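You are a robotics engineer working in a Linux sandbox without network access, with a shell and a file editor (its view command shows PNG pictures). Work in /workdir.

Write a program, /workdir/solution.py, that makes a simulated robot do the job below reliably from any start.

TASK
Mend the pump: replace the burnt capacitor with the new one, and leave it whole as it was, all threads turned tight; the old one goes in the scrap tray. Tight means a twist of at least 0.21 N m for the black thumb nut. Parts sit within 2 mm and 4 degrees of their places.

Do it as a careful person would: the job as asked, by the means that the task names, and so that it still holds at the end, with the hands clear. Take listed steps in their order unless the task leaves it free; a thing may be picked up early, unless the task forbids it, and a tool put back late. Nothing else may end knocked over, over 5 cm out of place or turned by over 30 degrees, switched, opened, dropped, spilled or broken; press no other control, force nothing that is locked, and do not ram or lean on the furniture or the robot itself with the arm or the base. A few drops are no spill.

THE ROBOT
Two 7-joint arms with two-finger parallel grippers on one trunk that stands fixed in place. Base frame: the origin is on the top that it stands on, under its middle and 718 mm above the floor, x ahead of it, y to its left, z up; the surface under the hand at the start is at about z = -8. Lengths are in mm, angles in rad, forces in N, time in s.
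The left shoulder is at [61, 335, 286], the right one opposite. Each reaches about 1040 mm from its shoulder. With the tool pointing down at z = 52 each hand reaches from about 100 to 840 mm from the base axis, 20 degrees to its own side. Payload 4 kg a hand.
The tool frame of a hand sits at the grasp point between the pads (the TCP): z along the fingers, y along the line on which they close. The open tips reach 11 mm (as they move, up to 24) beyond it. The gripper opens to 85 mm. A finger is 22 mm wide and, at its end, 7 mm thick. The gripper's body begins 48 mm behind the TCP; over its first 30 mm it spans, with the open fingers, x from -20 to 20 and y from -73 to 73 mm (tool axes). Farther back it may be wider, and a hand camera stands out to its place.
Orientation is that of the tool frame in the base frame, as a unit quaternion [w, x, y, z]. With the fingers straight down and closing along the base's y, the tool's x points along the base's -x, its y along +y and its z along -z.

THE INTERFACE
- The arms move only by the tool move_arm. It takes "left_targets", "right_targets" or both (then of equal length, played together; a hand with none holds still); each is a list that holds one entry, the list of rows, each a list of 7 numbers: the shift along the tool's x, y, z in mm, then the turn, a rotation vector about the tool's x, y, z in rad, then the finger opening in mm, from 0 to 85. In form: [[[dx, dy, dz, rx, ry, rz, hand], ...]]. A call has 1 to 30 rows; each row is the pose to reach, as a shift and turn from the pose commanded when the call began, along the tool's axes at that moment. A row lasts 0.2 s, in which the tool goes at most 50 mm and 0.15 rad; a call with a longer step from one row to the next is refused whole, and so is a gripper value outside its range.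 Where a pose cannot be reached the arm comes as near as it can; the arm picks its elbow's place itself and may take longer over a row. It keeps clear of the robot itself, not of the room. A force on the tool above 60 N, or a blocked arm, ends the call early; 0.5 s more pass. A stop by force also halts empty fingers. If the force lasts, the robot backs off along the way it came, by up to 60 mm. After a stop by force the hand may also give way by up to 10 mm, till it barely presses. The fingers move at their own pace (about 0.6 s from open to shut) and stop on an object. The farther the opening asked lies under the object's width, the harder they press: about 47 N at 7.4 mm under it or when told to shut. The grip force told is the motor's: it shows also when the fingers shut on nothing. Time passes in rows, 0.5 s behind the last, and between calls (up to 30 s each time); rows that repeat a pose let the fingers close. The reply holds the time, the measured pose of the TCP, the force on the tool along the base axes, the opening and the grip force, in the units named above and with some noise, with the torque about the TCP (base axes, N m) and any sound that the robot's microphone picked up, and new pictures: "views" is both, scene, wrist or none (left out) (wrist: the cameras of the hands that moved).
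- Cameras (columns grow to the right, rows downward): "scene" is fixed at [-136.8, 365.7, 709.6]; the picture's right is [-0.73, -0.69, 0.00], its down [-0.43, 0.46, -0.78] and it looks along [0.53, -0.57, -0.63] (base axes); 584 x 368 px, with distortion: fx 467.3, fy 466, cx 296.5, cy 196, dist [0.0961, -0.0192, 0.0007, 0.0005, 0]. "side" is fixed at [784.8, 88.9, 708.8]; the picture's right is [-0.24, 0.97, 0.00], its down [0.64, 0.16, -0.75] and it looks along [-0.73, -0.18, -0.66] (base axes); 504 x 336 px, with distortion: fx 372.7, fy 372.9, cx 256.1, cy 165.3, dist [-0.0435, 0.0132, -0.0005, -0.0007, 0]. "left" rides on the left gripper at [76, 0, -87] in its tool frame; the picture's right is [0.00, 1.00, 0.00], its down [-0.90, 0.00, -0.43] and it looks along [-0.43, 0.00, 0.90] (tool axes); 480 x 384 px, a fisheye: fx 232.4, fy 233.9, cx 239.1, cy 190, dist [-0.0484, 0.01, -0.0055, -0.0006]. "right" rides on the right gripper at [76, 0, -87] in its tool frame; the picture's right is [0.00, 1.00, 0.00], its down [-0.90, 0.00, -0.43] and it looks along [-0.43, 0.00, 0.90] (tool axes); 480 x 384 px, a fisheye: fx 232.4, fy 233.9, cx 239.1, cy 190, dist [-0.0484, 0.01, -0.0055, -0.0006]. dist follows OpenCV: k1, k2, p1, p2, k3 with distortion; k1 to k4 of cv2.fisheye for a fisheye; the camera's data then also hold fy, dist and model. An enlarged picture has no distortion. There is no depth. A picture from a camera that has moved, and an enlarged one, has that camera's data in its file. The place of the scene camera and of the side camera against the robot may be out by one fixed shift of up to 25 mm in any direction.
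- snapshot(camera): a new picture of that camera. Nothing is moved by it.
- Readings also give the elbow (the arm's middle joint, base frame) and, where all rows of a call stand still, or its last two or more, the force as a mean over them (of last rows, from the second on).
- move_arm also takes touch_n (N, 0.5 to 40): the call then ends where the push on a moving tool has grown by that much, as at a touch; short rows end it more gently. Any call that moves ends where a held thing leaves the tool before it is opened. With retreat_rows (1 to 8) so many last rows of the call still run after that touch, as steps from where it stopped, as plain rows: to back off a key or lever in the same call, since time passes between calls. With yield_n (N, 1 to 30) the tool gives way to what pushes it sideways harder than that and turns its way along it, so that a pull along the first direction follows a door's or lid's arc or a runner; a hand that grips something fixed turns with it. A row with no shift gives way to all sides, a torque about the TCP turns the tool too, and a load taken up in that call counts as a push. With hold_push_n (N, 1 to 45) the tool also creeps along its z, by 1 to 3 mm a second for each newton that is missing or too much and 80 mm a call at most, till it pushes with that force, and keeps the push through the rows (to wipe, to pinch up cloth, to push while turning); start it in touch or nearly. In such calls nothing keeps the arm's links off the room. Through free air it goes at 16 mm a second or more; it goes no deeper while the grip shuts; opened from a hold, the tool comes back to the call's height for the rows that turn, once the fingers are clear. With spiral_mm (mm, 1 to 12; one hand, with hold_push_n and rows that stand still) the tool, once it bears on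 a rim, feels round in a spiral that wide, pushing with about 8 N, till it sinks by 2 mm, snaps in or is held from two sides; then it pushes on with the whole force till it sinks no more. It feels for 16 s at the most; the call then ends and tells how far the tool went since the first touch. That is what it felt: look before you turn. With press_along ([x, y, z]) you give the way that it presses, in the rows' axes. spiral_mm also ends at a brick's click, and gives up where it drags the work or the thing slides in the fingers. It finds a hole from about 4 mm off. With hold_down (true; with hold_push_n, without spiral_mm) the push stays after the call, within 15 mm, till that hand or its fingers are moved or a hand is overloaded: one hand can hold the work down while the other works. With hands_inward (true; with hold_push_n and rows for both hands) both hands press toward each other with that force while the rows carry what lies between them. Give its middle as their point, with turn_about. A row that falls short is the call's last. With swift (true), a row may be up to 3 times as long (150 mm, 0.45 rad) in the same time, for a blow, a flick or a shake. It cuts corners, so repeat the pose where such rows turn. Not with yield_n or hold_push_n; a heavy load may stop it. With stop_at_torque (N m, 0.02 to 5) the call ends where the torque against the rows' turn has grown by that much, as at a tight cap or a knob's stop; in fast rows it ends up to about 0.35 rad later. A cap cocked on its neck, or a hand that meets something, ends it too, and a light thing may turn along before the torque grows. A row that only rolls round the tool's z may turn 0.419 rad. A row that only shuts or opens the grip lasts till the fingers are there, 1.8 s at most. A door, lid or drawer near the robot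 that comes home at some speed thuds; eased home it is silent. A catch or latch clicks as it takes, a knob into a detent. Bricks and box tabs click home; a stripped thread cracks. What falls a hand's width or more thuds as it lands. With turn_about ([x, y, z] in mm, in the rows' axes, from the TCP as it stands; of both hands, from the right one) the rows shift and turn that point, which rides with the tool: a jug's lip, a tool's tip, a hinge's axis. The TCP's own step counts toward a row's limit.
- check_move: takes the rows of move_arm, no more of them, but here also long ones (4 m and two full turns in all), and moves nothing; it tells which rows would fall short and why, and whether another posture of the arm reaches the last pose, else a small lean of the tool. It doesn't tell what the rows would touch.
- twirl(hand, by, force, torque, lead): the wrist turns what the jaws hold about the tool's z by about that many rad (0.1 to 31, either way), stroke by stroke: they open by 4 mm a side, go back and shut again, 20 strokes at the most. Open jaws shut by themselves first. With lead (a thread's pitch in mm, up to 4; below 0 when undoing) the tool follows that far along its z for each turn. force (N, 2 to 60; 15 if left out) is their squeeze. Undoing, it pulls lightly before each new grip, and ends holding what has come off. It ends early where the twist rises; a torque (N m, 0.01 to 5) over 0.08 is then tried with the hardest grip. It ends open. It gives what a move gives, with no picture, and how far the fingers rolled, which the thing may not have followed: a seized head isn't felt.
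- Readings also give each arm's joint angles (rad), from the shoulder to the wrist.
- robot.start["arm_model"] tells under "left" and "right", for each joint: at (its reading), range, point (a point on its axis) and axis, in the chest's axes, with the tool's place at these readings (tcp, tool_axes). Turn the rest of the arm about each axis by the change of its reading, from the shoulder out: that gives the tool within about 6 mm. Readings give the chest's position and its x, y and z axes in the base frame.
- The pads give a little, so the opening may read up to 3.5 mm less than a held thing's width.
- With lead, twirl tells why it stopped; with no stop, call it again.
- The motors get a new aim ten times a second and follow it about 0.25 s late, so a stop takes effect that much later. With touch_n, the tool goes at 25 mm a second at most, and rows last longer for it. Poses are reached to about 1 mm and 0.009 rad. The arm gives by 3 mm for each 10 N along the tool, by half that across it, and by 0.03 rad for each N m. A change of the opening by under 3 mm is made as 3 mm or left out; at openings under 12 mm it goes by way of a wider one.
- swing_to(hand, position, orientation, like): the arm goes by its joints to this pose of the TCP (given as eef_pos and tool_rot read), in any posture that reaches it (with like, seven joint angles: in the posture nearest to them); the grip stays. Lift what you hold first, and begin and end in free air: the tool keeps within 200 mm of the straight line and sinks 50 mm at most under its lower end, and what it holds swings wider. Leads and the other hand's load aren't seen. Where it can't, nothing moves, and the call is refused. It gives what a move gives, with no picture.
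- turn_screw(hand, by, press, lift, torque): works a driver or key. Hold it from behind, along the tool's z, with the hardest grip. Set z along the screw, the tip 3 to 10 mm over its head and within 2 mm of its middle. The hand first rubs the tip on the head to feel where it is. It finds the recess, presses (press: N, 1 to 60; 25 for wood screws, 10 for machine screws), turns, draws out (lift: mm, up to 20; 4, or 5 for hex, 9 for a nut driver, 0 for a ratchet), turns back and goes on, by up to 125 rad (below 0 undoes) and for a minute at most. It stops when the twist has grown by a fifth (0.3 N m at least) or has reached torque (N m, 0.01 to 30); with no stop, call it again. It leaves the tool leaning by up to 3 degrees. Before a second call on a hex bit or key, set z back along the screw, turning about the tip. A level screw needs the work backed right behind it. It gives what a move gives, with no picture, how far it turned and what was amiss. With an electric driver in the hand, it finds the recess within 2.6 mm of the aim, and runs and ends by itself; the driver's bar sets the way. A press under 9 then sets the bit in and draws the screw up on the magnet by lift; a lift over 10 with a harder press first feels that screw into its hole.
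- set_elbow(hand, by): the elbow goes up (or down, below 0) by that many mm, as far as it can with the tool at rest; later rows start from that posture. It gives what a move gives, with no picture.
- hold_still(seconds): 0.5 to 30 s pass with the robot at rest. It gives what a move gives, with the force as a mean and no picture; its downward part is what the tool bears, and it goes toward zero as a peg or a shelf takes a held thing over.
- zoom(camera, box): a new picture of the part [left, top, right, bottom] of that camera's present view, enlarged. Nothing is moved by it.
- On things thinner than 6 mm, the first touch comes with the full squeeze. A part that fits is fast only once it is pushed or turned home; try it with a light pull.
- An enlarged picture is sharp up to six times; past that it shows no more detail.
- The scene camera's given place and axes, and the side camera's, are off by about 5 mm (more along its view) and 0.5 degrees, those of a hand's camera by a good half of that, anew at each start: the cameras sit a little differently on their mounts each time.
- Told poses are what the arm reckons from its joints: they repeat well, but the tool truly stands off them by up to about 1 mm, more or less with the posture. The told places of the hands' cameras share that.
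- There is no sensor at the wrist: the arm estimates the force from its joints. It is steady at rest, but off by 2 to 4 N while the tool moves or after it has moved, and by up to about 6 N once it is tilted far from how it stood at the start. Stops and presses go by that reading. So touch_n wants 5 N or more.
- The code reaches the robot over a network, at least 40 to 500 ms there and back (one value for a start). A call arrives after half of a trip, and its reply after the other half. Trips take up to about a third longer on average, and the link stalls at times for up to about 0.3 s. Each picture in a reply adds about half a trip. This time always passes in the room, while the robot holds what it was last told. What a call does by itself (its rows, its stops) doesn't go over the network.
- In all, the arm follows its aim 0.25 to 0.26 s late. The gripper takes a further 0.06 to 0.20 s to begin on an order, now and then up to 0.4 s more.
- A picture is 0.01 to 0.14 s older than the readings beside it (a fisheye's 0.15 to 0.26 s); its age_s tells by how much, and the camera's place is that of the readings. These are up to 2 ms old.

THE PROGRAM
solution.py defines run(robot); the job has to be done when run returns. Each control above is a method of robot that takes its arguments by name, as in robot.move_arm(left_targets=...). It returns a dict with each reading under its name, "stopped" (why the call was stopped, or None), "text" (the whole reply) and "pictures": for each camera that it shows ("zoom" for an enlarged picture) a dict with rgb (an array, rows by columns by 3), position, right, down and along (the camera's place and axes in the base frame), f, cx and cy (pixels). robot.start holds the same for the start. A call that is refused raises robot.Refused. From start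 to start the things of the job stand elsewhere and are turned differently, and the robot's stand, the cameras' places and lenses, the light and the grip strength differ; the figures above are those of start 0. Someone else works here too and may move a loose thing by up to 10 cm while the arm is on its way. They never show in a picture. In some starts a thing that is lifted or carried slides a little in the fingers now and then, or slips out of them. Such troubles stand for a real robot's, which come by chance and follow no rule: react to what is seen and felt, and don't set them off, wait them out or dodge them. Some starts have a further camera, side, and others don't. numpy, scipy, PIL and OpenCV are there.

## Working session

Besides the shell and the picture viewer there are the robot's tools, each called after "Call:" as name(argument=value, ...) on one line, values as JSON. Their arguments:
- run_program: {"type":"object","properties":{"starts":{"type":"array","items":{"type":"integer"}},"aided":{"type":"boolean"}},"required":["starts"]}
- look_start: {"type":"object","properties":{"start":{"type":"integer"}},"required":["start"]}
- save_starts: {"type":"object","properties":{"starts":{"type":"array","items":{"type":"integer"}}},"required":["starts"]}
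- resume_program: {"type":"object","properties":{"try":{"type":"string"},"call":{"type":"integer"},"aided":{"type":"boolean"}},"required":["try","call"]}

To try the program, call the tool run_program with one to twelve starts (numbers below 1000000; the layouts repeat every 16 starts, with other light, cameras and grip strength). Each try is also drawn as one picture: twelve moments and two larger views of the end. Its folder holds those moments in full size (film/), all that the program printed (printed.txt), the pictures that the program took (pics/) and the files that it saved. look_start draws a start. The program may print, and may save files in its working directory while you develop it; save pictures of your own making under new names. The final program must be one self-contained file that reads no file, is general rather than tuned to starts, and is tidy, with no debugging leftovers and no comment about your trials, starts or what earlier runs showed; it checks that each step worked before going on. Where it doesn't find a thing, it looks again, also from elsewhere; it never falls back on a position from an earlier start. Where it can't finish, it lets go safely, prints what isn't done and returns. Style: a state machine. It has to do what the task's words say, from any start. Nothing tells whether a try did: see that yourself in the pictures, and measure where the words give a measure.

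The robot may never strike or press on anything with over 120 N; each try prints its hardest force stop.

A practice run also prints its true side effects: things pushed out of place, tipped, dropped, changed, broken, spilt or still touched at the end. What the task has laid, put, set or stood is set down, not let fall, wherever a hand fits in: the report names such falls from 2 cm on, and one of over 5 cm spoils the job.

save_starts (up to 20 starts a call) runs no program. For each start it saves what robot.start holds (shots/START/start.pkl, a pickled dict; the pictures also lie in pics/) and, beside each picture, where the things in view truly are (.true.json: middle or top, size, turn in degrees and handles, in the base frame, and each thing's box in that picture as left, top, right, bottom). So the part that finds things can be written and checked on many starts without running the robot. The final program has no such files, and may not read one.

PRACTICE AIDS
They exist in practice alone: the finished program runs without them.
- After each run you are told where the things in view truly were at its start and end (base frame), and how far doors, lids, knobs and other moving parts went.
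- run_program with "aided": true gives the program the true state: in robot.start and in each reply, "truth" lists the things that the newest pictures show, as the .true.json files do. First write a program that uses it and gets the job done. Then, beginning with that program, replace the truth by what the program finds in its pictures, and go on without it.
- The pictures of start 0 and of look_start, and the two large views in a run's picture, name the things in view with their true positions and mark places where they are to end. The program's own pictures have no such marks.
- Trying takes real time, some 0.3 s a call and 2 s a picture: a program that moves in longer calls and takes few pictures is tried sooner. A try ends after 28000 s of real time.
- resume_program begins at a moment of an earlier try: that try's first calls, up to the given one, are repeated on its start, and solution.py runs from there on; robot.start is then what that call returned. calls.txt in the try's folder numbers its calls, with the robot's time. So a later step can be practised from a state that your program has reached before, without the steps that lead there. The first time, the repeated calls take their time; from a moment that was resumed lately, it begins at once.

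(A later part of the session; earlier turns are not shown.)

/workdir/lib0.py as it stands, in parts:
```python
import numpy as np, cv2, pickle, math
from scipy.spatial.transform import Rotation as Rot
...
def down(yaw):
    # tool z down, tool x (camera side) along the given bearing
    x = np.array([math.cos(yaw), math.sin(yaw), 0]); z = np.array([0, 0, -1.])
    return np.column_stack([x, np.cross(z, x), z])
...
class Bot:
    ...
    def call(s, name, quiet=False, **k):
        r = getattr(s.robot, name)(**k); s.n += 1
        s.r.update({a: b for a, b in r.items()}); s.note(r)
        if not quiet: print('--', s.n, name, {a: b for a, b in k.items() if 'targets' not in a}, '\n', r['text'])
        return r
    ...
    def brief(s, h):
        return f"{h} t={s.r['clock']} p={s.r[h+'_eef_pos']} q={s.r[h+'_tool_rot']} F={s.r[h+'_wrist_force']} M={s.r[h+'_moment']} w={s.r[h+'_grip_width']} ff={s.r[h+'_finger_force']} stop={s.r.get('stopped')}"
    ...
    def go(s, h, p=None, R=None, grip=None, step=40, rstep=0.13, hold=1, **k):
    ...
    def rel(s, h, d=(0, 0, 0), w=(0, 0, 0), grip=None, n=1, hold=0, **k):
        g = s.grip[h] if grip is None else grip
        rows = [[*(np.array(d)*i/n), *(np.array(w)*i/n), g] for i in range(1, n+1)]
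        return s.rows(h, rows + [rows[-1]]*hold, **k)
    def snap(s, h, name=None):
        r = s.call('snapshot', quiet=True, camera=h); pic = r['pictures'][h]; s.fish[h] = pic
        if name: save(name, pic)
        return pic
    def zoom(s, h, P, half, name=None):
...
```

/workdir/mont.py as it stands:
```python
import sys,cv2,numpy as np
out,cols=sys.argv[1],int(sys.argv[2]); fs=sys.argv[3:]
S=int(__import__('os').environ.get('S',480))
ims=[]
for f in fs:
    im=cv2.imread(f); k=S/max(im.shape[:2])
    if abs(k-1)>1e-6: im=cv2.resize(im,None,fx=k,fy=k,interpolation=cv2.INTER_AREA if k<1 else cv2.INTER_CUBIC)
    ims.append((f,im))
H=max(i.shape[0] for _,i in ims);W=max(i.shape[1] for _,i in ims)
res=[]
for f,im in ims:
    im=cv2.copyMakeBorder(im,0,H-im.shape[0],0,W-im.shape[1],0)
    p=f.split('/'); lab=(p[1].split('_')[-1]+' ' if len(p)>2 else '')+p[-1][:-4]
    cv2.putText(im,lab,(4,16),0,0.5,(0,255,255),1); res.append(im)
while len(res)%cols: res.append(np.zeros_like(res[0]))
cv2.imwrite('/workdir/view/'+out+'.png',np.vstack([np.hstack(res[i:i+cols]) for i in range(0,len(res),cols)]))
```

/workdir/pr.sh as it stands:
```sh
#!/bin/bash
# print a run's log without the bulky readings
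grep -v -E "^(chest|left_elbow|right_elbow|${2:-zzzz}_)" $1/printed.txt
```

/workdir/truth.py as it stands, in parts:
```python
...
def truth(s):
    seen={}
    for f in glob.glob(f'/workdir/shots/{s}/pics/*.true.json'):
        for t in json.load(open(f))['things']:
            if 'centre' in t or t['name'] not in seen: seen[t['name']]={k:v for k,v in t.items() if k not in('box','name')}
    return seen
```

Call:
resume_program(try="runs/004_start13", call=18, aided=true)

```text
start 13: the program ran to its end; ended at 292 s after 30 calls; force stops 0; side effects: none; picture: runs/005_start13/film.png
truly, at the start (base frame, mm): blue water pump middle [234.0, 30.0, 95.0], turned -110.0 degrees; grey terminal cover middle [239.0, 42.0, 150.0], turned -110.0 degrees; new capacitor middle [207.0, 297.0, 13.0], turned 86.0 degrees; black thumb nut middle [231.0, 20.0, 190.0], turned -110.0 degrees; scrap tray top [288.0, -216.0, 3.0], turned -97.0 degrees; water pump leaflet middle [476.0, 34.0, 125.0], turned -84.0 degrees; scrap tray middle [288.0, -216.0, 12.0], turned -97.0 degrees
truly, at the end (base frame, mm): blue water pump middle [234.0, 29.0, 95.0], turned -110.0 degrees; grey terminal cover middle [239.0, 41.0, 150.0], turned -110.0 degrees; new capacitor middle [207.0, 297.0, 13.0], turned 86.0 degrees; black thumb nut middle [308.0, 175.0, 7.0], turned -162.0 degrees; scrap tray top [288.0, -216.0, 3.0], turned -97.0 degrees; water pump leaflet middle [476.0, 34.0, 125.0], turned -84.0 degrees; spares block middle [202.0, 224.0, 9.0], turned -97.0 degrees; scrap tray middle [288.0, -216.0, 12.0], turned -97.0 degrees
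truly, parts that move: red side cutters handle turns from 0 (shut) to 38 (open) degrees: -0 at the start, -0 to -0 on the way, -0 at the end
13, 0.16, -0.18] w=85.2 ff=0.0 stop=None
{'blue water pump': {'name': 'blue water pump', 'centre': [234.0, 29.0, 95.0], 'size': [223.0, 108.0, 192.0], 'yaw': -110.0, 'tilt': 0, 'foot_top_z': [-1.0, 191.0]}, 'grey terminal cover': {'name': 'grey terminal cover', 'centre': [239.0, 41.0, 150.0], 'size': [95.0, 56.0, 63.0], 'yaw': -110.0, 'tilt': 0, 'foot_top_z': [119.0, 182.0]}, 'new capacitor': {'name': 'new capacitor', 'centre': [207.0, 297.0, 13.0], 'size': [30.0, 30.0, 59.0], 'yaw': 86.0, 'tilt': 90, 'foot_top_z': [-2.0, 29.0]}, 'black thumb nut': {'name': 'black thumb nut', 'centre': [308.0, 175.0, 7.0], 'size': [30.0, 28.0, 17.0], 'yaw': -162.0, 'tilt': 0, 'foot_top_z': [-1.0, 15.0]}, 'water pump leaflet': {'name': 'water pump leaflet', 'centre': [476.0, 34.0, 125.0], 'size': [397.0, 182.0, 251.0], 'yaw': -84.0, 'tilt': 0, 'foot_top_z': [0.0, 250.0]}, 'spares block': {'name': 'spares block', 'centre': [202.0, 224.0, 9.0], 'size': [69.0, 69.0, 21.0], 'yaw': -97.0, 'tilt': 0, 'foot_top_z': [-1.0, 19.0]}, 'scrap tray': {'name': 'scrap tray', 'centre': [288.0, -216.0, 12.0], 'size': [92.0, 86.0, 27.0], 'yaw': -97.0, 'tilt': 0, 'foot_top_z': [-1.0, 26.0]}, 'work cloth': {'name': 'work cloth', 'centre': [608.0, 267.0, -1.0], 'corners': [[888.0, -61.0, -1.0], [805.0, 671.0, 0.0], [288.0, 635.0, 0.0], [419.0, -171.0, -1.0]], 'top_z': 1.0, 'own_corners': [[288.0, 635.0, 0.0], [419.0, -171.0, -1.0], [888.0, -61.0, -1.0], [805.0, 671.0, 0.0]], 'lies_open': 1.0}, 'red side cutters': {'name': 'red side cutters', 'centre': [679.0, 88.0, 8.0], 'size': [174.0, 47.0, 17.0], 'yaw': 51.0, 'tilt': 0, 'foot_top_z': [-1.0, 16.0]}, 'red side cutters handle':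 {'name': 'red side cutters handle', 'centre': [689.0, 63.0, 8.0], 'handles': [[677.0, 37.0, 8.0]], 'moves': 'turns', 'axis': [0.0, 0.0, 1.0], 'pivot': [717.0, 117.0, 8.0], 'now': -0.0, 'shut_open': [0.0, 38.0]}, 'emery paper': {'name': 'emery paper', 'centre': [723.0, 24.0, 0.0], 'corners': [[770.0, 52.0, 0.0], [746.0, 74.0, 0.0], [676.0, -5.0, 2.0], [699.0, -25.0, 3.0]], 'top_z': 3.0, 'own_corners': [[746.0, 74.0, 0.0], [676.0, -5.0, 2.0], [699.0, -25.0, 3.0], [770.0, 52.0, 0.0]], 'lies_open': 1.0}, 'part wound stator': {'name': 'part wound stator', 'centre': [722.0, 352.0, 62.0], 'size': [138.0, 138.0, 129.0], 'yaw': -84.0, 'tilt': 21, 'foot_top_z': [-26.0, 149.0]}, 'ball bearing': {'name': 'ball bearing', 'centre': [722.0, 354.0, 68.0], 'size': [37.0, 37.0, 11.0], 'yaw': -84.0, 'tilt': 21, 'foot_top_z': [55.0, 80.0]}}
```

```bash
cd /workdir; ./pr.sh runs/005_start13 right | cut -c1-250 | head -150; python3 mont.py a 3 runs/005_start13/b?.png
```

```text
-- 2 left t=246.4 p=[231.3, 18.7, 260.5] q=[-0.004, 0.689, 0.725, -0.003] F=[-1.5, 0.5, -2.3] M=[-0.1, -0.18, -0.23] w=28.0 ff=43.8 stop=None
-- 4 left t=251.7 p=[300.2, 169.7, 260.0] q=[0.002, 0.001, 1.0, -0.002] F=[-1.5, -0.5, -3.0] M=[0.04, -0.3, 0.05] w=28.0 ff=44.2 stop=None
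-- 5 left t=254.0 p=[305.4, 175.2, 50.2] q=[-0.003, -0.01, 1.0, -0.013] F=[6.3, 13.5, 12.8] M=[-1.2, 0.29, 0.26] w=28.0 ff=43.5 stop=None
-- 6 move_arm {'touch_n': 6} 
 clock: 255.4
left_eef_pos: [305.5, 175.1, 49.2]
left_tool_rot: [-0.003, -0.009, 1.0, -0.016]
left_wrist_force: [-1.7, 2.1, -1.1]
left_moment: [-0.35, -0.2, -0.02]
left_grip_width: 28.0
left_finger_force: 44.2
left_joint angles: [1.349, 0.798, 1.225, 2.391, -1.178, 0.855, -2.407]
left joints allow a turn about the tool's z of: [6.283, -0.698]
stopped in row 2 (left hand): the force on the tool changed by as much as was asked; the commanded pose now lies on the row's line, as far along as the tool got
-- 7 left t=257.1 p=[307.2, 179.1, 49.0] q=[-0.003, -0.012, 1.0, -0.017] F=[1.3, 10.9, -2.0] M=[-0.52, -0.13, 0.14] w=44.0 ff=0.0 stop=None
-- 8 left t=258.7 p=[305.7, 176.8, 109.6] q=[-0.002, -0.01, 1.0, -0.017] F=[-1.5, 2.9, 0.1] M=[-0.35, -0.04, -0.05] w=45.2 ff=0.1 stop=None
-- 10 left t=261.2 p=[300.7, 170.4, 260.3] q=[-0.003, -0.009, 1.0, -0.016] F=[-0.4, 1.1, -1.8] M=[-0.3, 0.16, -0.02] w=85.2 ff=0.1 stop=None
-- 11 move_arm {} 
 clock: 263.4
left_eef_pos: [270.2, 107.1, 259.4]
left_tool_rot: [-0.001, -0.3, 0.954, -0.01]
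left_wrist_force: [-1.5, 1.0, -1.2]
left_moment: [-0.07, -0.09, -0.12]
left_grip_width: 85.2
left_finger_force: 0.2
left_joint angles: [1.639, 1.208, 2.358, 2.004, -0.855, 2.049, -3.06]
left hand out of reach, approached as far as the arm can: row 6 (row 6: joint 6, 7 at its end (1 is at the shoulder); short by 16.0 mm and 0.122 rad)
left joints allow a turn about the tool's z of: [6.283, 0.0]
-- 13 left t=265.2 p=[270.1, 107.5, 258.5] q=[-0.001, -0.303, 0.953, -0.01] F=[-1.5, 0.9, -1.4] M=[-0.05, -0.17, -0.06] w=85.2 ff=0.1 stop=None
-- 14 left t=266.9 p=[270.1, 107.5, 258.4] q=[-0.001, -0.303, 0.953, -0.01] F=[-1.7, 0.7, -1.4] M=[0.0, -0.18, -0.08] w=52.0 ff=0.0 stop=None
-- 16 left t=269.1 p=[270.3, 110.1, 267.2] q=[-0.001, -0.299, 0.954, -0.011] F=[-0.9, 0.9, -1.5] M=[-0.09, -0.09, -0.13] w=52.0 ff=0.0 stop=None
-- 18 left t=270.9 p=[272.5, 114.0, 267.1] q=[-0.001, -0.308, 0.951, -0.011] F=[-0.7, -0.2, -1.6] M=[0.02, -0.04, -0.22] w=52.0 ff=0.1 stop=None
-- 19 left t=273.1 p=[328.4, 260.7, 270.5] q=[0.0, -0.576, 0.817, 0.0] F=[0.3, 1.5, -0.9] M=[-0.26, 0.19, -0.18] w=52.0 ff=0.0 stop=None
-- 20 left t=275.2 p=[330.6, 259.4, 74.3] q=[0.002, -0.572, 0.82, 0.0] F=[-0.5, 0.7, -1.5] M=[-0.15, 0.08, 0.1] w=52.0 ff=0.0 stop=None
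-- 21 move_arm {'touch_n': 6} 
 clock: 278.5
left_eef_pos: [331.1, 259.1, 39.8]
left_tool_rot: [0.002, -0.572, 0.82, 0.0]
left_wrist_force: [-1.0, 0.1, -0.9]
left_moment: [-0.07, -0.19, -0.29]
left_grip_width: 52.0
left_finger_force: 0.0
left_joint angles: [1.117, 1.543, 1.916, 2.421, -1.29, 1.772, -3.021]
left joints allow a turn about the tool's z of: [6.283, 0.0]
-- 22 left t=280.3 p=[331.1, 259.1, 39.8] q=[0.002, -0.572, 0.82, 0.0] F=[-1.0, 0.1, -0.7] M=[-0.05, -0.18, -0.25] w=85.2 ff=0.0 stop=None
-- 23 left t=281.8 p=[330.3, 259.6, 119.7] q=[0.002, -0.572, 0.82, -0.001] F=[-0.4, 1.6, -1.0] M=[-0.39, -0.1, 0.03] w=85.2 ff=0.1 stop=None
-- 25 left t=284.4 p=[330.4, 259.9, 269.4] q=[-0.002, -0.573, 0.82, 0.0] F=[-0.9, 1.9, -1.1] M=[-0.21, 0.05, -0.24] w=85.2 ff=0.1 stop=None
-- 26 left t=287.9 p=[252.1, 73.1, 242.2] q=[-0.001, 0.113, 0.994, 0.002] F=[-1.1, 2.1, -2.0] M=[-0.34, -0.04, -0.1] w=85.2 ff=0.1 stop=None
-- 29 left t=291.4 p=[248.9, 67.4, 241.6] q=[0.001, -0.218, 0.976, 0.0] F=[0.0, 2.1, -0.7] M=[-0.13, 0.16, -0.18] w=85.2 ff=0.0 stop=None
{'blue water pump': {'name': 'blue water pump', 'centre': [234.0, 29.0, 95.0], 'size': [223.0, 108.0, 192.0], 'yaw': -110.0, 'tilt': 0, 'foot_top_z': [-1.0, 191.0]}, 'grey terminal cover': {'name': 'grey terminal cover', 'centre': [239.0, 41.0, 150.0
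```

View /workdir/view/a.png

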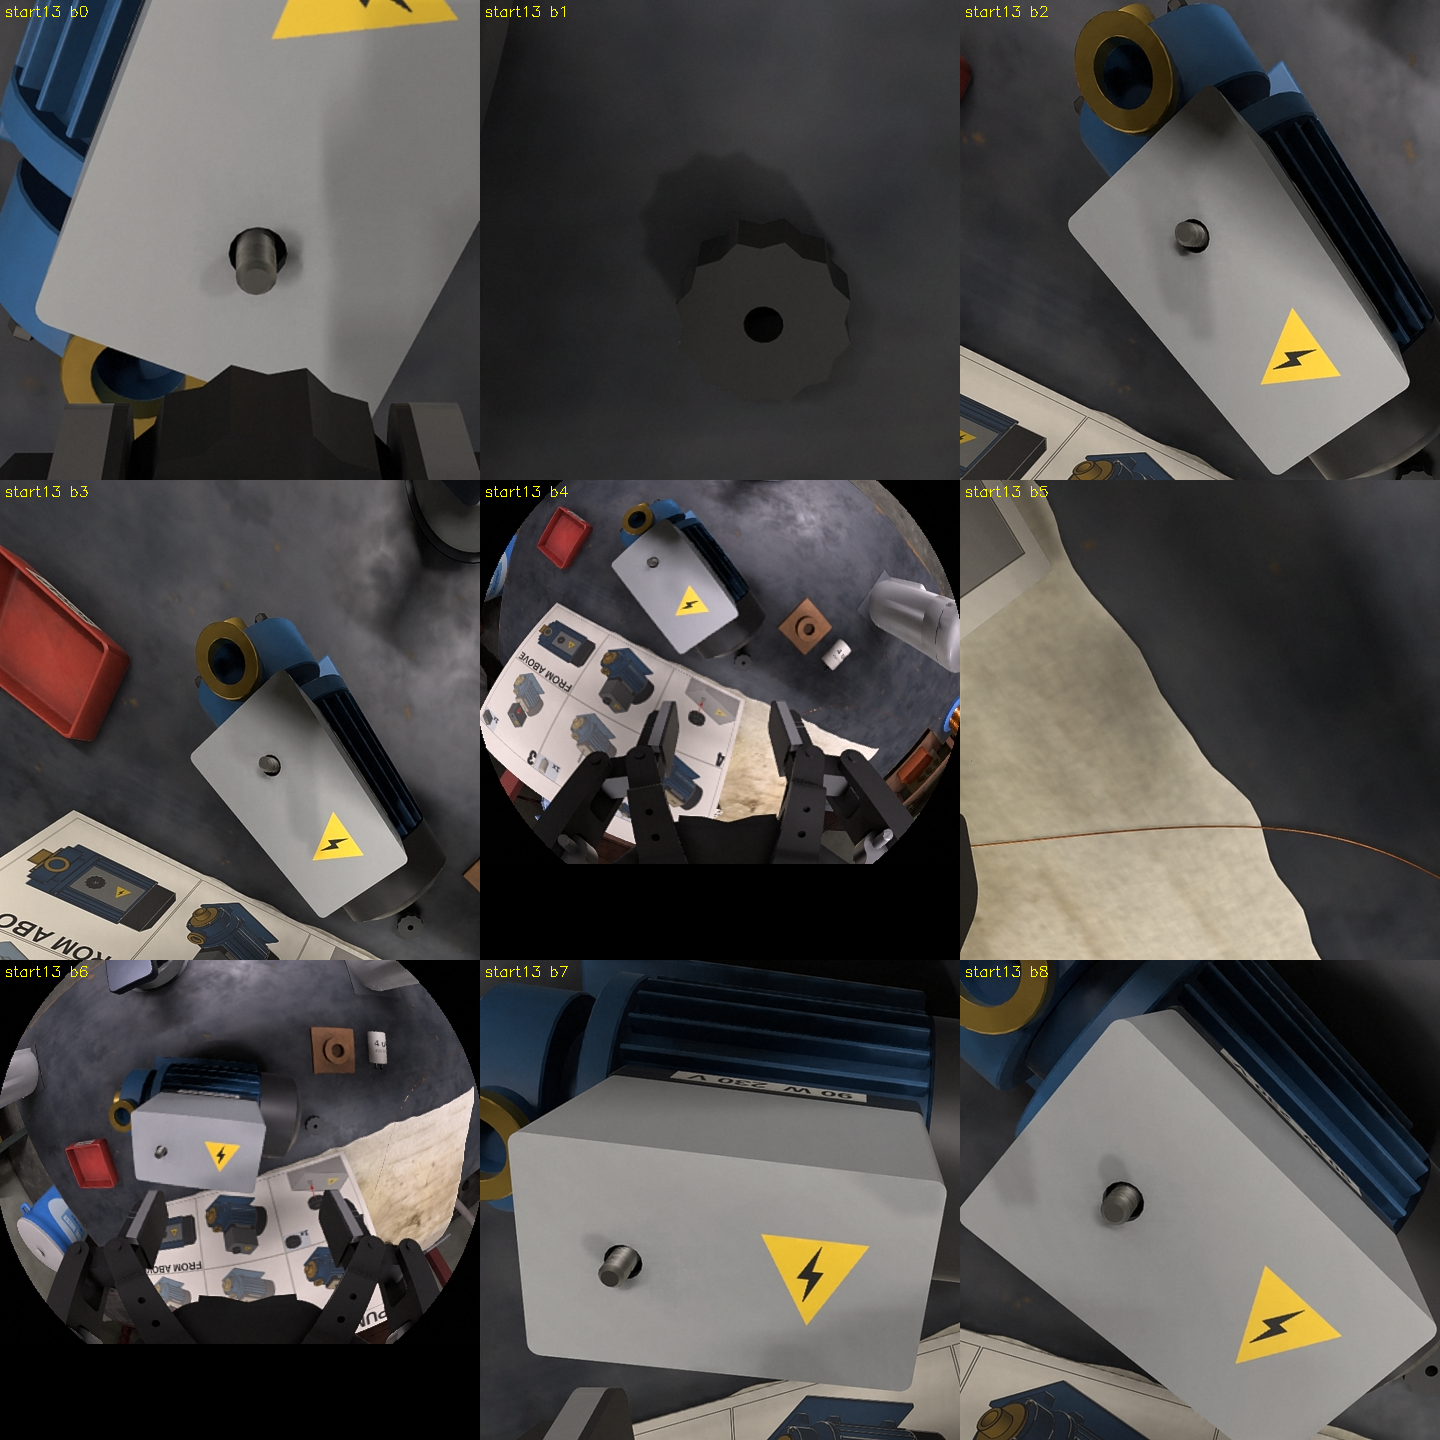

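```bash
cd /workdir; cat > kin.py <<'EOF'
def rotm(w):
    return Rot.from_rotvec(w).as_matrix()
class Chain:
    def __init__(s, m, chest):
        s.at = np.array(m['at']); s.lim = np.array(m['range']); s.pt = np.array(m['point']) + chest
        s.ax = np.array(m['axis']); s.ax /= np.linalg.norm(s.ax, axis=1)[:, None]
        s.tcp = np.array(m['tcp']) + chest
        u, _, v = np.linalg.svd(np.array(m['tool_axes']).T); s.R0 = u @ v
        s.K = np.array([[[0, -a[2], a[1]], [a[2], 0, -a[0]], [-a[1], a[0], 0]] for a in s.ax]); s.K2 = s.K @ s.K
    def fk(s, q):
        d = np.asarray(q) - s.at
        E = np.eye(3) + np.sin(d)[:, None, None]*s.K + (1-np.cos(d))[:, None, None]*s.K2
        R = np.eye(3); t = np.zeros(3); P = np.zeros((7, 3)); A = np.zeros((7, 3))
        for i in range(7):
            P[i] = R @ s.pt[i] + t; A[i] = R @ s.ax[i]
            R = R @ E[i]; t = P[i] - R @ s.pt[i]
        return R @ s.tcp + t, R @ s.R0, P, A
    def ik(s, p, R, q, it=60):
        q = np.array(q, float)
        for _ in range(it):
            p1, R1, P, A = s.fk(q)
            e = np.r_[(p-p1)/300, Rot.from_matrix(R @ R1.T).as_rotvec()]
            J = np.vstack([np.cross(A, p1-P).T/300, A.T])
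            Ji = J.T @ np.linalg.inv(J @ J.T + 1e-4*np.eye(6))
            g = np.zeros(7); g[2] = -0.5*q[2]
            dq = Ji @ e + (np.eye(7) - Ji @ J) @ g
            n = np.abs(dq).max()
            q += dq*min(1, 0.4/max(n, 1e-9))
            if n < 1e-4: break
        return q, np.linalg.norm(e)
EOF
cat > t.py <<'EOF'
exec(open('lib0.py').read()); exec(open('kin.py').read())
np.set_printoptions(precision=3,suppress=True,linewidth=200)
for st in (13,4):
  d=pickle.load(open(f'shots/{st}/start.pkl','rb'))
  for h in ('left','right'):
    c=Chain(d['arm_model'][h],np.array(d['chest position']))
    p,R,P,A=c.fk(np.zeros(7)); print(h,p,'\n',R,'\n',np.hstack([P,A]))
d=pickle.load(open(f'shots/13/start.pkl','rb'))
c=Chain(d['arm_model']['left'],np.array(d['chest position']))
for q,t in [([1.117, 1.543, 1.916, 2.421, -1.29, 1.772, -3.021],[331.1, 259.1, 39.8]),([1.084, 0.222, 0.023, 1.946, -0.005, 0.969, -2.841],[230.8, 19.8, 209.6]),([0.147, 0.517, -1.323, 1.874, 0.545, 1.187, 3.06],[231.2, 19.6, 230.3])]:
    print(c.fk(q)[0]-t)
for yaw in range(0,360,30):
    print(yaw,c.ik(np.array([231,20,204.]),down(math.radians(yaw)),[0.8,0.2,0,1.9,0,1,0]))
EOF
python3 t.py
```

```text
left [  60.035  328.534 1330.435] 
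 [[-1. -0.  0.]
 [ 0. -1.  0.]
 [ 0.  0.  1.]] 
 [[  60.     329.9    157.5      0.       0.      -1.   ]
 [  60.012  335.312  285.8     -0.       1.       0.   ]
 [  59.993  341.658  496.206   -0.      -0.       1.   ]
 [  60.025  335.302  706.61     0.       1.      -0.   ]
 [  60.042  328.926  914.995    0.       0.       1.   ]
 [  59.996  328.716 1020.935    0.       1.      -0.   ]
 [  60.004  328.554 1188.435    0.       0.       1.   ]]
right [  59.875 -328.828 1330.411] 
 [[-1.  0.  0.]
 [-0. -1.  0.]
 [ 0.  0.  1.]] 
 [[  60.    -330.1    157.5      0.       0.       1.   ]
 [  60.005 -335.425  285.8     -0.       1.       0.   ]
 [  60.006 -341.855  496.22     0.      -0.      -1.   ]
 [  59.926 -335.477  706.56     0.       1.       0.   ]
 [  59.89  -329.092  915.036    0.      -0.      -1.   ]
 [  59.852 -328.936 1020.91    -0.       1.      -0.   ]
 [  59.837 -328.761 1188.41    -0.      -0.      -1.   ]]
left [  60.057  328.513 1330.445] 
 [[-1.  0.  0.]
 [-0. -1.  0.]
 [ 0.  0.  1.]] 
 [[  60.     329.9    157.4      0.       0.      -1.   ]
 [  59.956  335.271  285.7      0.       1.       0.   ]
 [  59.987  341.659  496.153    0.      -0.       1.   ]
 [  60.001  335.329  706.516    0.       1.      -0.   ]
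 [  60.044  328.913  914.939    0.      -0.       1.   ]
 [  60.062  328.78  1020.945   -0.       1.      -0.   ]
 [  60.112  328.553 1188.345    0.       0.       1.   ]]
right [  59.804 -328.742 1330.314] 
 [[-1. -0. -0.]
 [ 0. -1. -0.]
 [-0. -0.  1.]] 
 [[  60.    -330.1    157.4      0.       0.       1.   ]
 [  60.027 -335.504  285.7      0.       1.       0.   ]
 [  59.959 -341.855  496.075    0.      -0.      -1.   ]
 [  59.957 -335.429  706.51     0.       1.       0.   ]
 [  59.945 -329.125  914.898    0.       0.      -1.   ]
 [  59.943 -328.899 1020.814    0.       1.      -0.   ]
 [  59.88  -328.767 1188.314    0.       0.      -1.   ]]
[-0.138 -0.446 -0.149]
[-0.07  -0.395  0.404]
[ 0.061 -0.113 -0.008]
0 (array([ 1.063,  0.234,  0.   ,  1.954,  0.   ,  0.954, -1.063]), np.float64(8.168096884887745e-09))
30 (array([ 1.063,  0.234,  0.   ,  1.954,  0.   ,  0.954, -1.586]), np.float64(6.8290793303951924e-09))
60 (array([ 1.063,  0.234,  0.   ,  1.954,  0.   ,  0.954, -2.11 ]), np.float64(6.298244526825024e-09))
90 (array([ 1.063,  0.234,  0.   ,  1.954,  0.   ,  0.954, -2.634]), np.float64(6.829959823790366e-09))
120 (array([ 1.063,  0.234,  0.   ,  1.954,  0.   ,  0.954, -3.157]), np.float64(6.599751292669264e-09))
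150 (array([ 1.063,  0.234, -0.   ,  1.954,  0.   ,  0.954,  2.602]), np.float64(6.129605597333993e-09))
180 (array([ 1.063,  0.234, -0.   ,  1.953,  0.   ,  0.954,  2.079]), np.float64(6.622736327405983e-09))
210 (array([ 1.063,  0.234, -0.   ,  1.953,  0.   ,  0.954,  1.555]), np.float64(7.474984731866768e-09))
240 (array([ 1.062,  0.234, -0.   ,  1.953,  0.   ,  0.954,  1.032]), np.float64(5.722869327560754e-09))
270 (array([ 1.062,  0.234, -0.   ,  1.953,  0.   ,  0.954,  0.508]), np.float64(5.908549638219239e-09))
300 (array([ 1.062,  0.234, -0.   ,  1.953,  0.   ,  0.954, -0.016]), np.float64(6.383067629876974e-09))
330 (array([ 1.062,  0.234, -0.   ,  1.953,  0.   ,  0.954, -0.539]), np.float64(6.366919895179071e-09))
```

```bash
cd /workdir; cat >> kin.py <<'EOF'
def quat(R):
    x, y, z, w = Rot.from_matrix(R).as_quat(); return [float(w), float(x), float(y), float(z)]
def chains():
    d = pickle.load(open('/workdir/shots/13/start.pkl', 'rb'))
    return {h: Chain(d['arm_model'][h], np.array(d['chest position'])) for h in ('left', 'right')}
def swing(b, C, h, p, R, quiet=True):
    p = np.array(p, float)
    s = 1 if h == 'left' else -1
    q0 = [-s*math.atan2(p[1]-330*s, p[0]-60), 0.3, 0, 1.8, 0, 1, 0]
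    q, e = C[h].ik(p, R, q0); q = (q + np.pi) % (2*np.pi) - np.pi
    r = b.call('swing_to', quiet=True, hand=h, position=[float(v) for v in p], orientation=quat(R), like=[float(v) for v in q])
    print('-- swing', np.round(q, 2), e, b.brief(h), b.r[h+'_joint angles'])
    return r
EOF
python3 - <<'EOF'
import pickle
d=pickle.load(open('/workdir/shots/13/start.pkl','rb'))
open('/workdir/model.py','w').write('MODEL = '+repr(d['arm_model'])+'\n')
EOF
cat > e3.py <<'EOF'
def run(robot):
    print(robot.start.keys())
    C = {h: Chain(MODEL[h], np.array([0, -0.1, 285.8])) for h in ('left', 'right')}
    b = Bot(robot); h = 'left'; b.grip[h] = 15
    b.snap(h)
    b.rel(h, (0, 0, -80), n=4, hold=1)
    swing(b, C, h, [330, 330, 350], down(math.pi))
    h = 'right'; b.snap(h)
    yaw = math.radians(70)
    R = down(yaw)
    swing(b, C, h, [239, 42, 280], R)
    b.zoom(h, [239, 42, 182], 75, 'b2')
    b.go(h, [239, 42, 172], R, step=20)
    b.rel(h, grip=52, hold=2)
    b.zoom(h, [239, 42, 182], 100, 'b3')
    b.rel(h, (0, 0, -20), n=5, hold=1)
    b.rel(h, (0, 0, -70), n=7, hold=1)
    b.snap(h, 'b4')
    b.go(h, [190, -170, 270], R)
    b.go(h, [190, -170, 70], R)
    b.rel(h, (0, 0, 35), n=12, touch_n=6, quiet=False)
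    b.rel(h, grip=85, hold=1)
    b.rel(h, (0, 0, -80), n=3)
    b.zoom(h, [190, -170, 62], 75, 'b5')
    b.go(h, [190, -170, 270], R)
    b.go(h, [245, 58, 230], R)
    b.snap(h, 'b6')
    b.zoom(h, [239, 42, 150], 70, 'b7')
    R = down(math.radians(160))
    b.go(h, [245, 58, 230], R)
    b.zoom(h, [239, 42, 150], 70, 'b8')
    for k, v in b.truth.items(): print(v)
EOF
cat lib0.py kin.py model.py e3.py > solution.py
```

```text
(no output)
```

Call:
resume_program(try="runs/004_start13", call=18, aided=true)

```text
start 13: the program ran to its end; ended at 298 s after 24 calls; force stops 0; side effects: pump nut is still touched; picture: runs/006_start13/film.png
truly, at the start (base frame, mm): blue water pump middle [234.0, 30.0, 95.0], turned -110.0 degrees; grey terminal cover middle [239.0, 42.0, 150.0], turned -110.0 degrees; new capacitor middle [207.0, 297.0, 13.0], turned 86.0 degrees; black thumb nut middle [231.0, 20.0, 190.0], turned -110.0 degrees; scrap tray top [288.0, -216.0, 3.0], turned -97.0 degrees; water pump leaflet middle [476.0, 34.0, 125.0], turned -84.0 degrees; scrap tray middle [288.0, -216.0, 12.0], turned -97.0 degrees
truly, at the end (base frame, mm): blue water pump middle [234.0, 30.0, 95.0], turned -110.0 degrees; grey terminal cover middle [191.0, -162.0, 30.0], turned -115.0 degrees; new capacitor middle [207.0, 297.0, 13.0], turned 86.0 degrees; black thumb nut middle [329.0, 330.0, 332.0], turned -108.0 degrees; burnt capacitor middle [245.0, 58.0, 144.0], turned -110.0 degrees; scrap tray top [288.0, -216.0, 3.0], turned -97.0 degrees; water pump leaflet middle [476.0, 34.0, 125.0], turned -84.0 degrees; spares block middle [202.0, 224.0, 9.0], turned -97.0 degrees; scrap tray middle [288.0, -216.0, 12.0], turned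 -97.0 degrees
531, -1.108, 1.093, 1.854]
right_elbow: [-31.2, 0.1, 531.1]
right hand out of reach, approached as far as the arm can: row 4 (row 4: joint 4 at its end (1 is at the shoulder); short by 4.0 mm and 0.0 rad)
right joints allow a turn about the tool's z of: [1.047, -1.745]
chest position: [-0.0, -0.1, 285.8]
chest axes: [[1.0, 0.0, 0.0], [0.0, 1.0, 0.0], [0.0, 0.0, 1.0]]
-- 16 right t=285.0 p=[192.8, -166.9, 73.7] q=[0.005, 0.819, 0.574, -0.005] F=[1.0, 0.0, 1.7] M=[0.11, 0.15, -0.02] w=85.2 ff=0.0 stop=None
-- 17 right t=287.0 p=[193.7, -166.8, 153.0] q=[0.002, 0.819, 0.574, -0.005] F=[1.2, 0.3, -0.7] M=[0.04, 0.12, -0.04] w=85.2 ff=0.1 stop=None
-- 19 right t=289.4 p=[190.3, -168.9, 270.2] q=[0.001, 0.82, 0.573, -0.001] F=[0.2, -0.4, 0.1] M=[0.05, 0.0, -0.21] w=85.2 ff=0.1 stop=None
-- 20 right t=291.7 p=[244.5, 57.3, 229.6] q=[0.002, 0.82, 0.573, -0.002] F=[1.0, 0.0, 0.7] M=[0.06, 0.05, -0.06] w=85.2 ff=0.1 stop=None
-- 23 right t=296.8 p=[244.9, 58.5, 230.6] q=[0.0, 0.172, 0.985, 0.003] F=[0.6, 2.0, -0.3] M=[-0.36, 0.11, -0.01] w=85.2 ff=0.0 stop=None
{'name': 'blue water pump', 'centre': [234.0, 30.0, 95.0], 'size': [223.0, 108.0, 192.0], 'yaw': -110.0, 'tilt': 0, 'foot_top_z': [-1.0, 191.0]}
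{'name': 'grey terminal cover', 'centre': [191.0, -162.0, 30.0], 'size': [95.0, 56.0, 63.0], 'yaw': -115.0, 'tilt': 0, 'foot_top_z': [-1.0, 62.0]}
{'name': 'new capacitor', 'centre': [207.0, 297.0, 13.0], 'size': [30.0, 30.0, 59.0], 'yaw': 86.0, 'tilt': 90, 'foot_top_z': [-2.0, 29.0]}
{'name': 'black thumb nut', 'centre': [329.0, 330.0, 332.0], 'size': [30.0, 28.0, 17.0], 'yaw': -108.0, 'tilt': 1, 'foot_top_z': [323.0, 341.0]}
{'name': 'water pump leaflet', 'centre': [476.0, 34.0, 125.0], 'size': [397.0, 182.0, 251.0], 'yaw': -84.0, 'tilt': 0, 'foot_top_z': [0.0, 250.0]}
{'name': 'spares block', 'centre': [202.0, 224.0, 9.0], 'size': [69.0, 69.0, 21.0], 'yaw': -97.0, 'tilt': 0, 'foot_top_z': [-1.0, 19.0]}
{'name': 'scrap tray', 'centre': [288.0, -216.0, 12.0], 'size': [92.0, 86.0, 27.0], 'yaw': -97.0, 'tilt': 0, 'foot_top_z': [-1.0, 26.0]}
{'name': 'work cloth', 'centre': [608.0, 267.0, -1.0], 'corners': [[888.0, -61.0, -1.0], [805.0, 671.0, 0.0], [288.0, 635.0, 0.0], [419.0, -171.0, -1.0]], 'top_z': 1.0, 'own_corners': [[288.0, 635.0, 0.0], [419.0, -171.0, -1.0], [888.0, -61.0, -1.0], [805.0, 671.0, 0.0]], 'lies_open': 1.0}
{'name': 'burnt capacitor', 'centre': [245.0, 58.0, 144.0], 'size': [30.0, 30.0, 59.0], 'yaw': -110.0, 'tilt': 0, 'foot_top_z': [114.0, 173.0]}
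```

```bash
cd /workdir; d=$(ls -d runs/* | tail -1); echo $d; ./pr.sh $d left | cut -c1-250 | head -150; python3 mont.py a 3 $d/b?.png
```

```text
runs/006_start13
dict_keys(['stopped', 'text', 'clock', 'left_eef_pos', 'left_tool_rot', 'left_wrist_force', 'left_moment', 'left_grip_width', 'left_finger_force', 'left_joint angles', 'left_elbow', 'right_eef_pos', 'right_tool_rot', 'right_wrist_force', 'right_momen
-- 2 left t=246.4 p=[231.4, 18.8, 300.3] q=[-0.003, 0.689, 0.725, -0.003] F=[-1.0, 0.4, -2.0] M=[-0.16, -0.15, -0.23] w=28.0 ff=43.8 stop=None
-- swing [-0.01 -0.1  -0.    1.81  0.    1.43 -3.14] 2.2605741209618523e-08 left t=251.7 p=[329.7, 329.8, 349.5] q=[-0.001, 0.001, 1.0, 0.003] F=[-1.3, -0.5, -2.4] M=[0.15, -0.24, 0.04] w=28.0 ff=43.6 stop=None [-0.569, -0.098, -0.503, 1.799, -0.042,
-- swing [ 1.12  0.28 -0.    1.62  0.    1.24  0.1 ] 6.133837374596069e-09 right t=261.9 p=[238.8, 42.1, 280.3] q=[0.001, 0.819, 0.574, 0.002] F=[0.1, 1.9, 0.8] M=[-0.23, -0.04, -0.13] w=85.2 ff=0.0 stop=None [1.103, 0.276, -0.024, 1.621, 0.01, 1.243
-- 7 right t=264.9 p=[238.8, 41.7, 171.5] q=[0.001, 0.819, 0.574, -0.004] F=[1.1, 0.7, 2.7] M=[-0.17, 0.1, -0.02] w=85.2 ff=0.0 stop=None
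-- 8 right t=267.4 p=[238.8, 41.7, 171.9] q=[0.0, 0.819, 0.574, -0.004] F=[1.1, 0.6, 2.3] M=[-0.2, 0.18, -0.06] w=56.0 ff=16.8 stop=None
-- 10 right t=270.1 p=[238.6, 41.6, 191.7] q=[0.001, 0.819, 0.574, -0.004] F=[1.5, 1.5, 0.1] M=[-0.22, 0.17, -0.05] w=56.0 ff=17.2 stop=None
-- 11 right t=272.7 p=[238.6, 41.9, 262.1] q=[0.0, 0.819, 0.573, -0.002] F=[0.7, 0.5, 0.0] M=[0.08, 0.23, -0.13] w=56.0 ff=16.9 stop=None
-- 13 right t=275.6 p=[189.8, -170.5, 268.8] q=[-0.002, 0.819, 0.574, 0.0] F=[1.2, 0.8, -0.8] M=[-0.1, 0.43, 0.06] w=56.0 ff=17.6 stop=None
-- 14 right t=281.6 p=[192.1, -168.4, 81.5] q=[0.0, 0.819, 0.573, -0.003] F=[1.4, -0.4, -0.1] M=[0.22, 0.22, 0.14] w=56.0 ff=17.4 stop=None
-- 15 move_arm {'touch_n': 6} 
 clock: 283.5
right_eef_pos: [192.8, -166.7, 73.2]
right_tool_rot: [0.005, 0.819, 0.574, -0.005]
right_wrist_force: [1.0, -0.4, 1.0]
right_moment: [0.11, 0.16, 0.01]
right_grip_width: 56.0
right_finger_force: 17.1
right_joint angles: [-1.335, -0.934, -1.503, 2.531, -1.108, 1.093, 1.854]
right hand out of reach, approached as far as the arm can: row 4 (row 4: joint 4 at its end (1 is at the shoulder); short by 4.0 mm and 0.0 rad)
right joints allow a turn about the tool's z of: [1.047, -1.745]
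-- 16 right t=285.0 p=[192.8, -166.9, 73.7] q=[0.005, 0.819, 0.574, -0.005] F=[1.0, 0.0, 1.7] M=[0.11, 0.15, -0.02] w=85.2 ff=0.0 stop=None
-- 17 right t=287.0 p=[193.7, -166.8, 153.0] q=[0.002, 0.819, 0.574, -0.005] F=[1.2, 0.3, -0.7] M=[0.04, 0.12, -0.04] w=85.2 ff=0.1 stop=None
-- 19 right t=289.4 p=[190.3, -168.9, 270.2] q=[0.001, 0.82, 0.573, -0.001] F=[0.2, -0.4, 0.1] M=[0.05, 0.0, -0.21] w=85.2 ff=0.1 stop=None
-- 20 right t=291.7 p=[244.5, 57.3, 229.6] q=[0.002, 0.82, 0.573, -0.002] F=[1.0, 0.0, 0.7] M=[0.06, 0.05, -0.06] w=85.2 ff=0.1 stop=None
-- 23 right t=296.8 p=[244.9, 58.5, 230.6] q=[0.0, 0.172, 0.985, 0.003] F=[0.6, 2.0, -0.3] M=[-0.36, 0.11, -0.01] w=85.2 ff=0.0 stop=None
{'name': 'blue water pump', 'centre': [234.0, 30.0, 95.0], 'size': [223.0, 108.0, 192.0], 'yaw': -110.0, 'tilt': 0, 'foot_top_z': [-1.0, 191.0]}
{'name': 'grey terminal cover', 'centre': [191.0, -162.0, 30.0], 'size': [95.0, 56.0, 63.0], 'yaw': -115.0, 'tilt': 0, 'foot_top_z': [-1.0, 62.0]}
{'name': 'new capacitor', 'centre': [207.0, 297.0, 13.0], 'size': [30.0, 30.0, 59.0], 'yaw': 86.0, 'tilt': 90, 'foot_top_z': [-2.0, 29.0]}
{'name': 'black thumb nut', 'centre': [329.0, 330.0, 332.0], 'size': [30.0, 28.0, 17.0], 'yaw': -108.0, 'tilt': 1, 'foot_top_z': [323.0, 341.0]}
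{'name': 'water pump leaflet', 'centre': [476.0, 34.0, 125.0], 'size': [397.0, 182.0, 251.0], 'yaw': -84.0, 'tilt': 0, 'foot_top_z': [0.0, 250.0]}
{'name': 'spares block', 'centre': [202.0, 224.0, 9.0], 'size': [69.0, 69.0, 21.0], 'yaw': -97.0, 'tilt': 0, 'foot_top_z': [-1.0, 19.0]}
{'name': 'scrap tray', 'centre': [288.0, -216.0, 12.0], 'size': [92.0, 86.0, 27.0], 'yaw': -97.0, 'tilt': 0, 'foot_top_z': [-1.0, 26.0]}
{'name': 'work cloth', 'centre': [608.0, 267.0, -1.0], 'corners': [[888.0, -61.0, -1.0], [805.0, 671.0, 0.0], [288.0, 635.0, 0.0], [419.0, -171.0, -1.0]], 'top_z': 1.0, 'own_corners': [[288.0, 635.0, 0.0], [419.0, -171.0, -1.0], [888.0, -61.0, -1.0],
{'name': 'burnt capacitor', 'centre': [245.0, 58.0, 144.0], 'size': [30.0, 30.0, 59.0], 'yaw': -110.0, 'tilt': 0, 'foot_top_z': [114.0, 173.0]}
```

View /workdir/view/a.png

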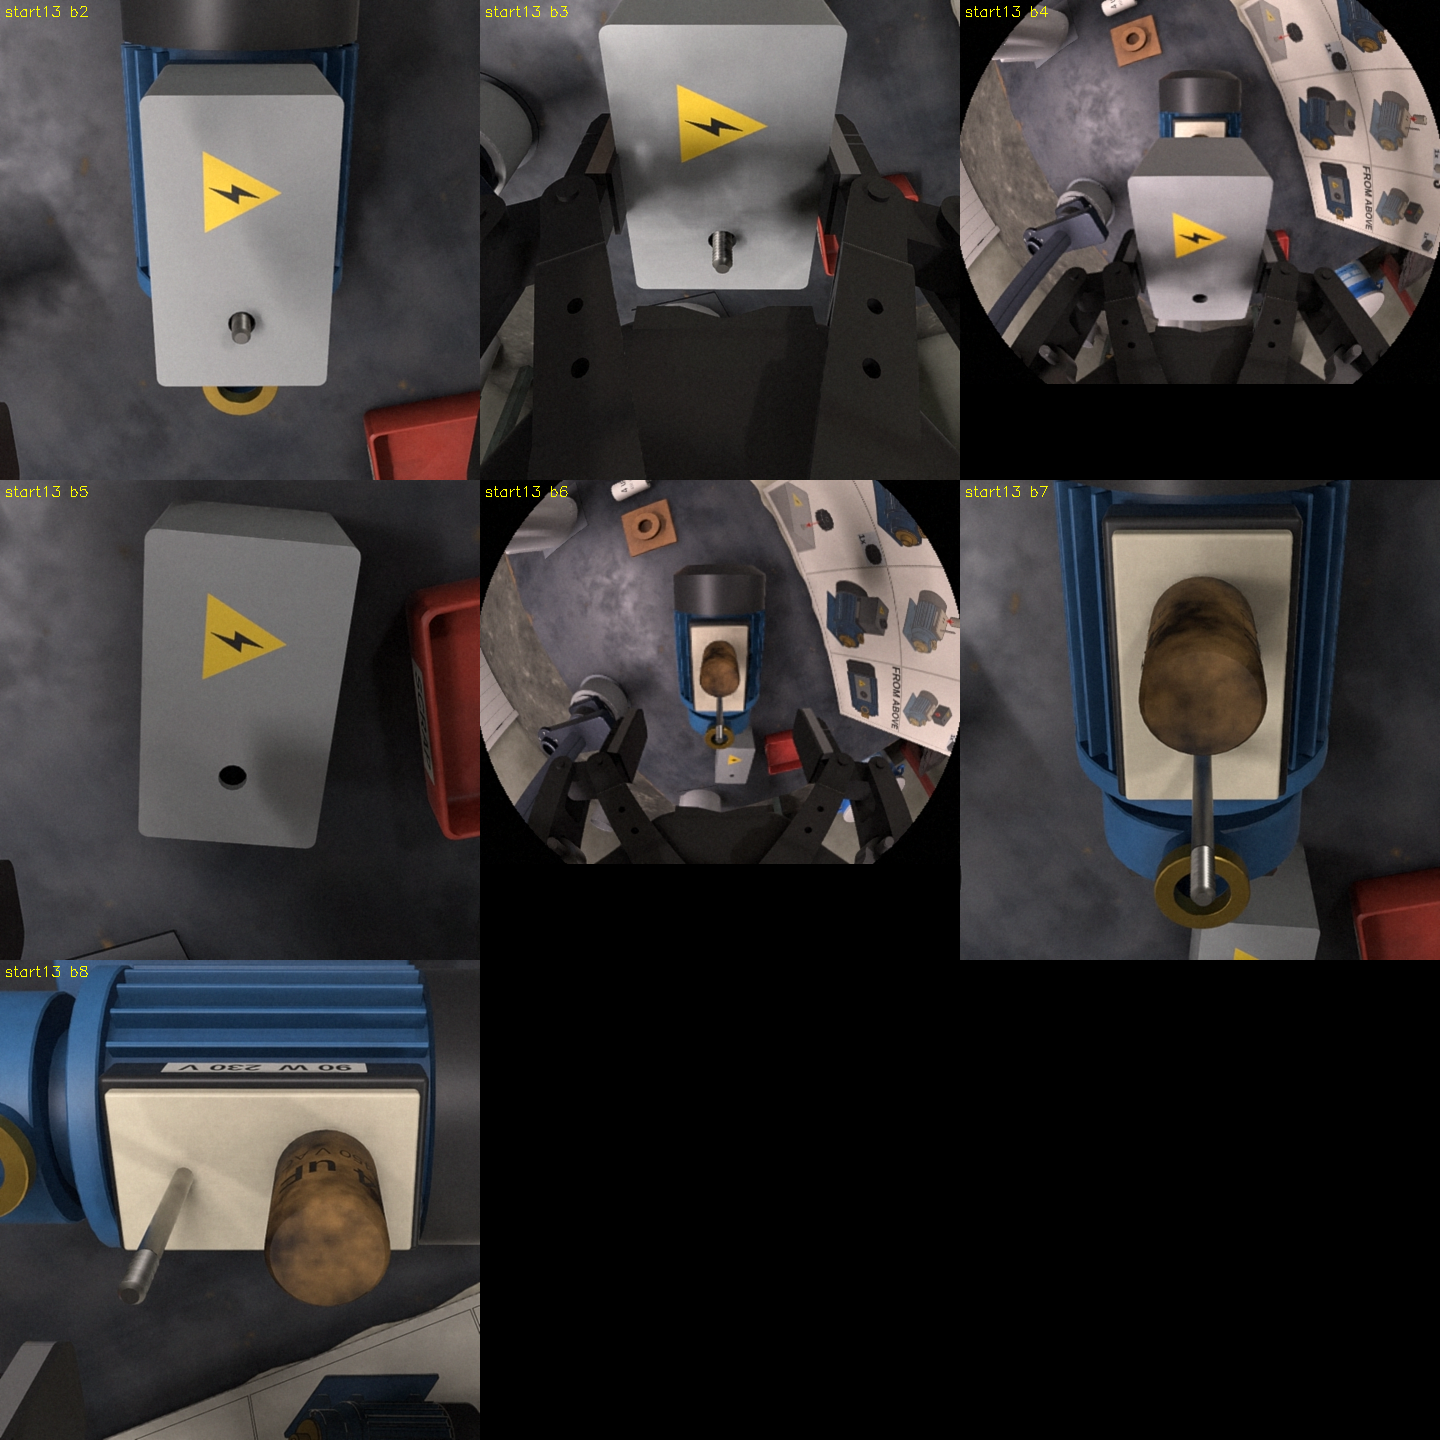

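```bash
cd /workdir; tail -5 runs/006_start13/calls.txt; python3 - <<'EOF'
s=open('lib0.py').read()
s=s.replace("import numpy as np, cv2, pickle, math","import numpy as np, cv2, pickle, math, time")
s=s.replace("        r = getattr(s.robot, name)(**k); s.n += 1\n","        t0 = time.time(); c0 = s.r['clock']\n        r = getattr(s.robot, name)(**k); s.n += 1\n        print('   [%s real %.1f sim %.1f]' % (name, time.time()-t0, r.get('clock', c0)-c0))\n")
open('lib0.py','w').write(s)
EOF
cat > e4.py <<'EOF'
def run(robot):
    print(list(robot.start.keys()), time.ctime())
    C = {h: Chain(MODEL[h], np.array([0, -0.1, 285.8])) for h in ('left', 'right')}
    b = Bot(robot); b.grip['left'] = 15
    h = 'right'; b.snap(h)
    R = down(math.radians(70))
    b.go(h, [245, 58, 230], R, rstep=0.14)
    # roll speed test
    b.rel(h, w=(0, 0, 2.4), n=6, quiet=False)
    b.rel(h, w=(0, 0, -2.4), n=6, quiet=False)
    b.go(h, [245, 58, 172], R, grip=50, step=20)
    b.rel(h, grip=0, quiet=False)
    b.zoom(h, [245, 58, 160], 70, 'c0')
    for i in range(8):
        b.rel(h, (0, 0, -2.5), n=2)
    b.rel(h, (0, 0, -40), n=3)
    b.zoom(h, [245, 58, 125], 45, 'c1')
    b.go(h, [245, 58, 260], R)
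    b.go(h, [300, -190, 260], R)
    b.go(h, [292, -210, 70], R)
    b.rel(h, (0, 0, 35), n=12, touch_n=6)
    b.rel(h, grip=50, hold=1)
    b.rel(h, (0, 0, -100), n=3)
    b.zoom(h, [288, -216, 20], 60, 'c2')
    b.go(h, [292, -210, 260], R, grip=85)
    b.go(h, [245, 58, 230], R)
    b.zoom(h, [245, 58, 125], 40, 'c3')
    b.go(h, [235, 30, 210], R)
    b.zoom(h, [245, 58, 125], 30, 'c4')
    b.go(h, [235, 30, 260], R)
    b.go(h, [207, 297-25, 260], R)
    b.go(h, [207, 297-25, 80], R)
    b.zoom(h, [207, 297, 13], 60, 'c5')
    b.zoom(h, [202, 224, 13], 70, 'c6')
    b.go(h, [207, 297-25, 260], R)
    for k, v in b.truth.items(): print(v)
    print(time.ctime())
EOF
cat lib0.py kin.py model.py e4.py > solution.py
```

```text
38 291.7 s move_arm
39 292.1 s snapshot
40 292.8 s zoom
41 296.8 s move_arm
42 297.2 s zoom
```

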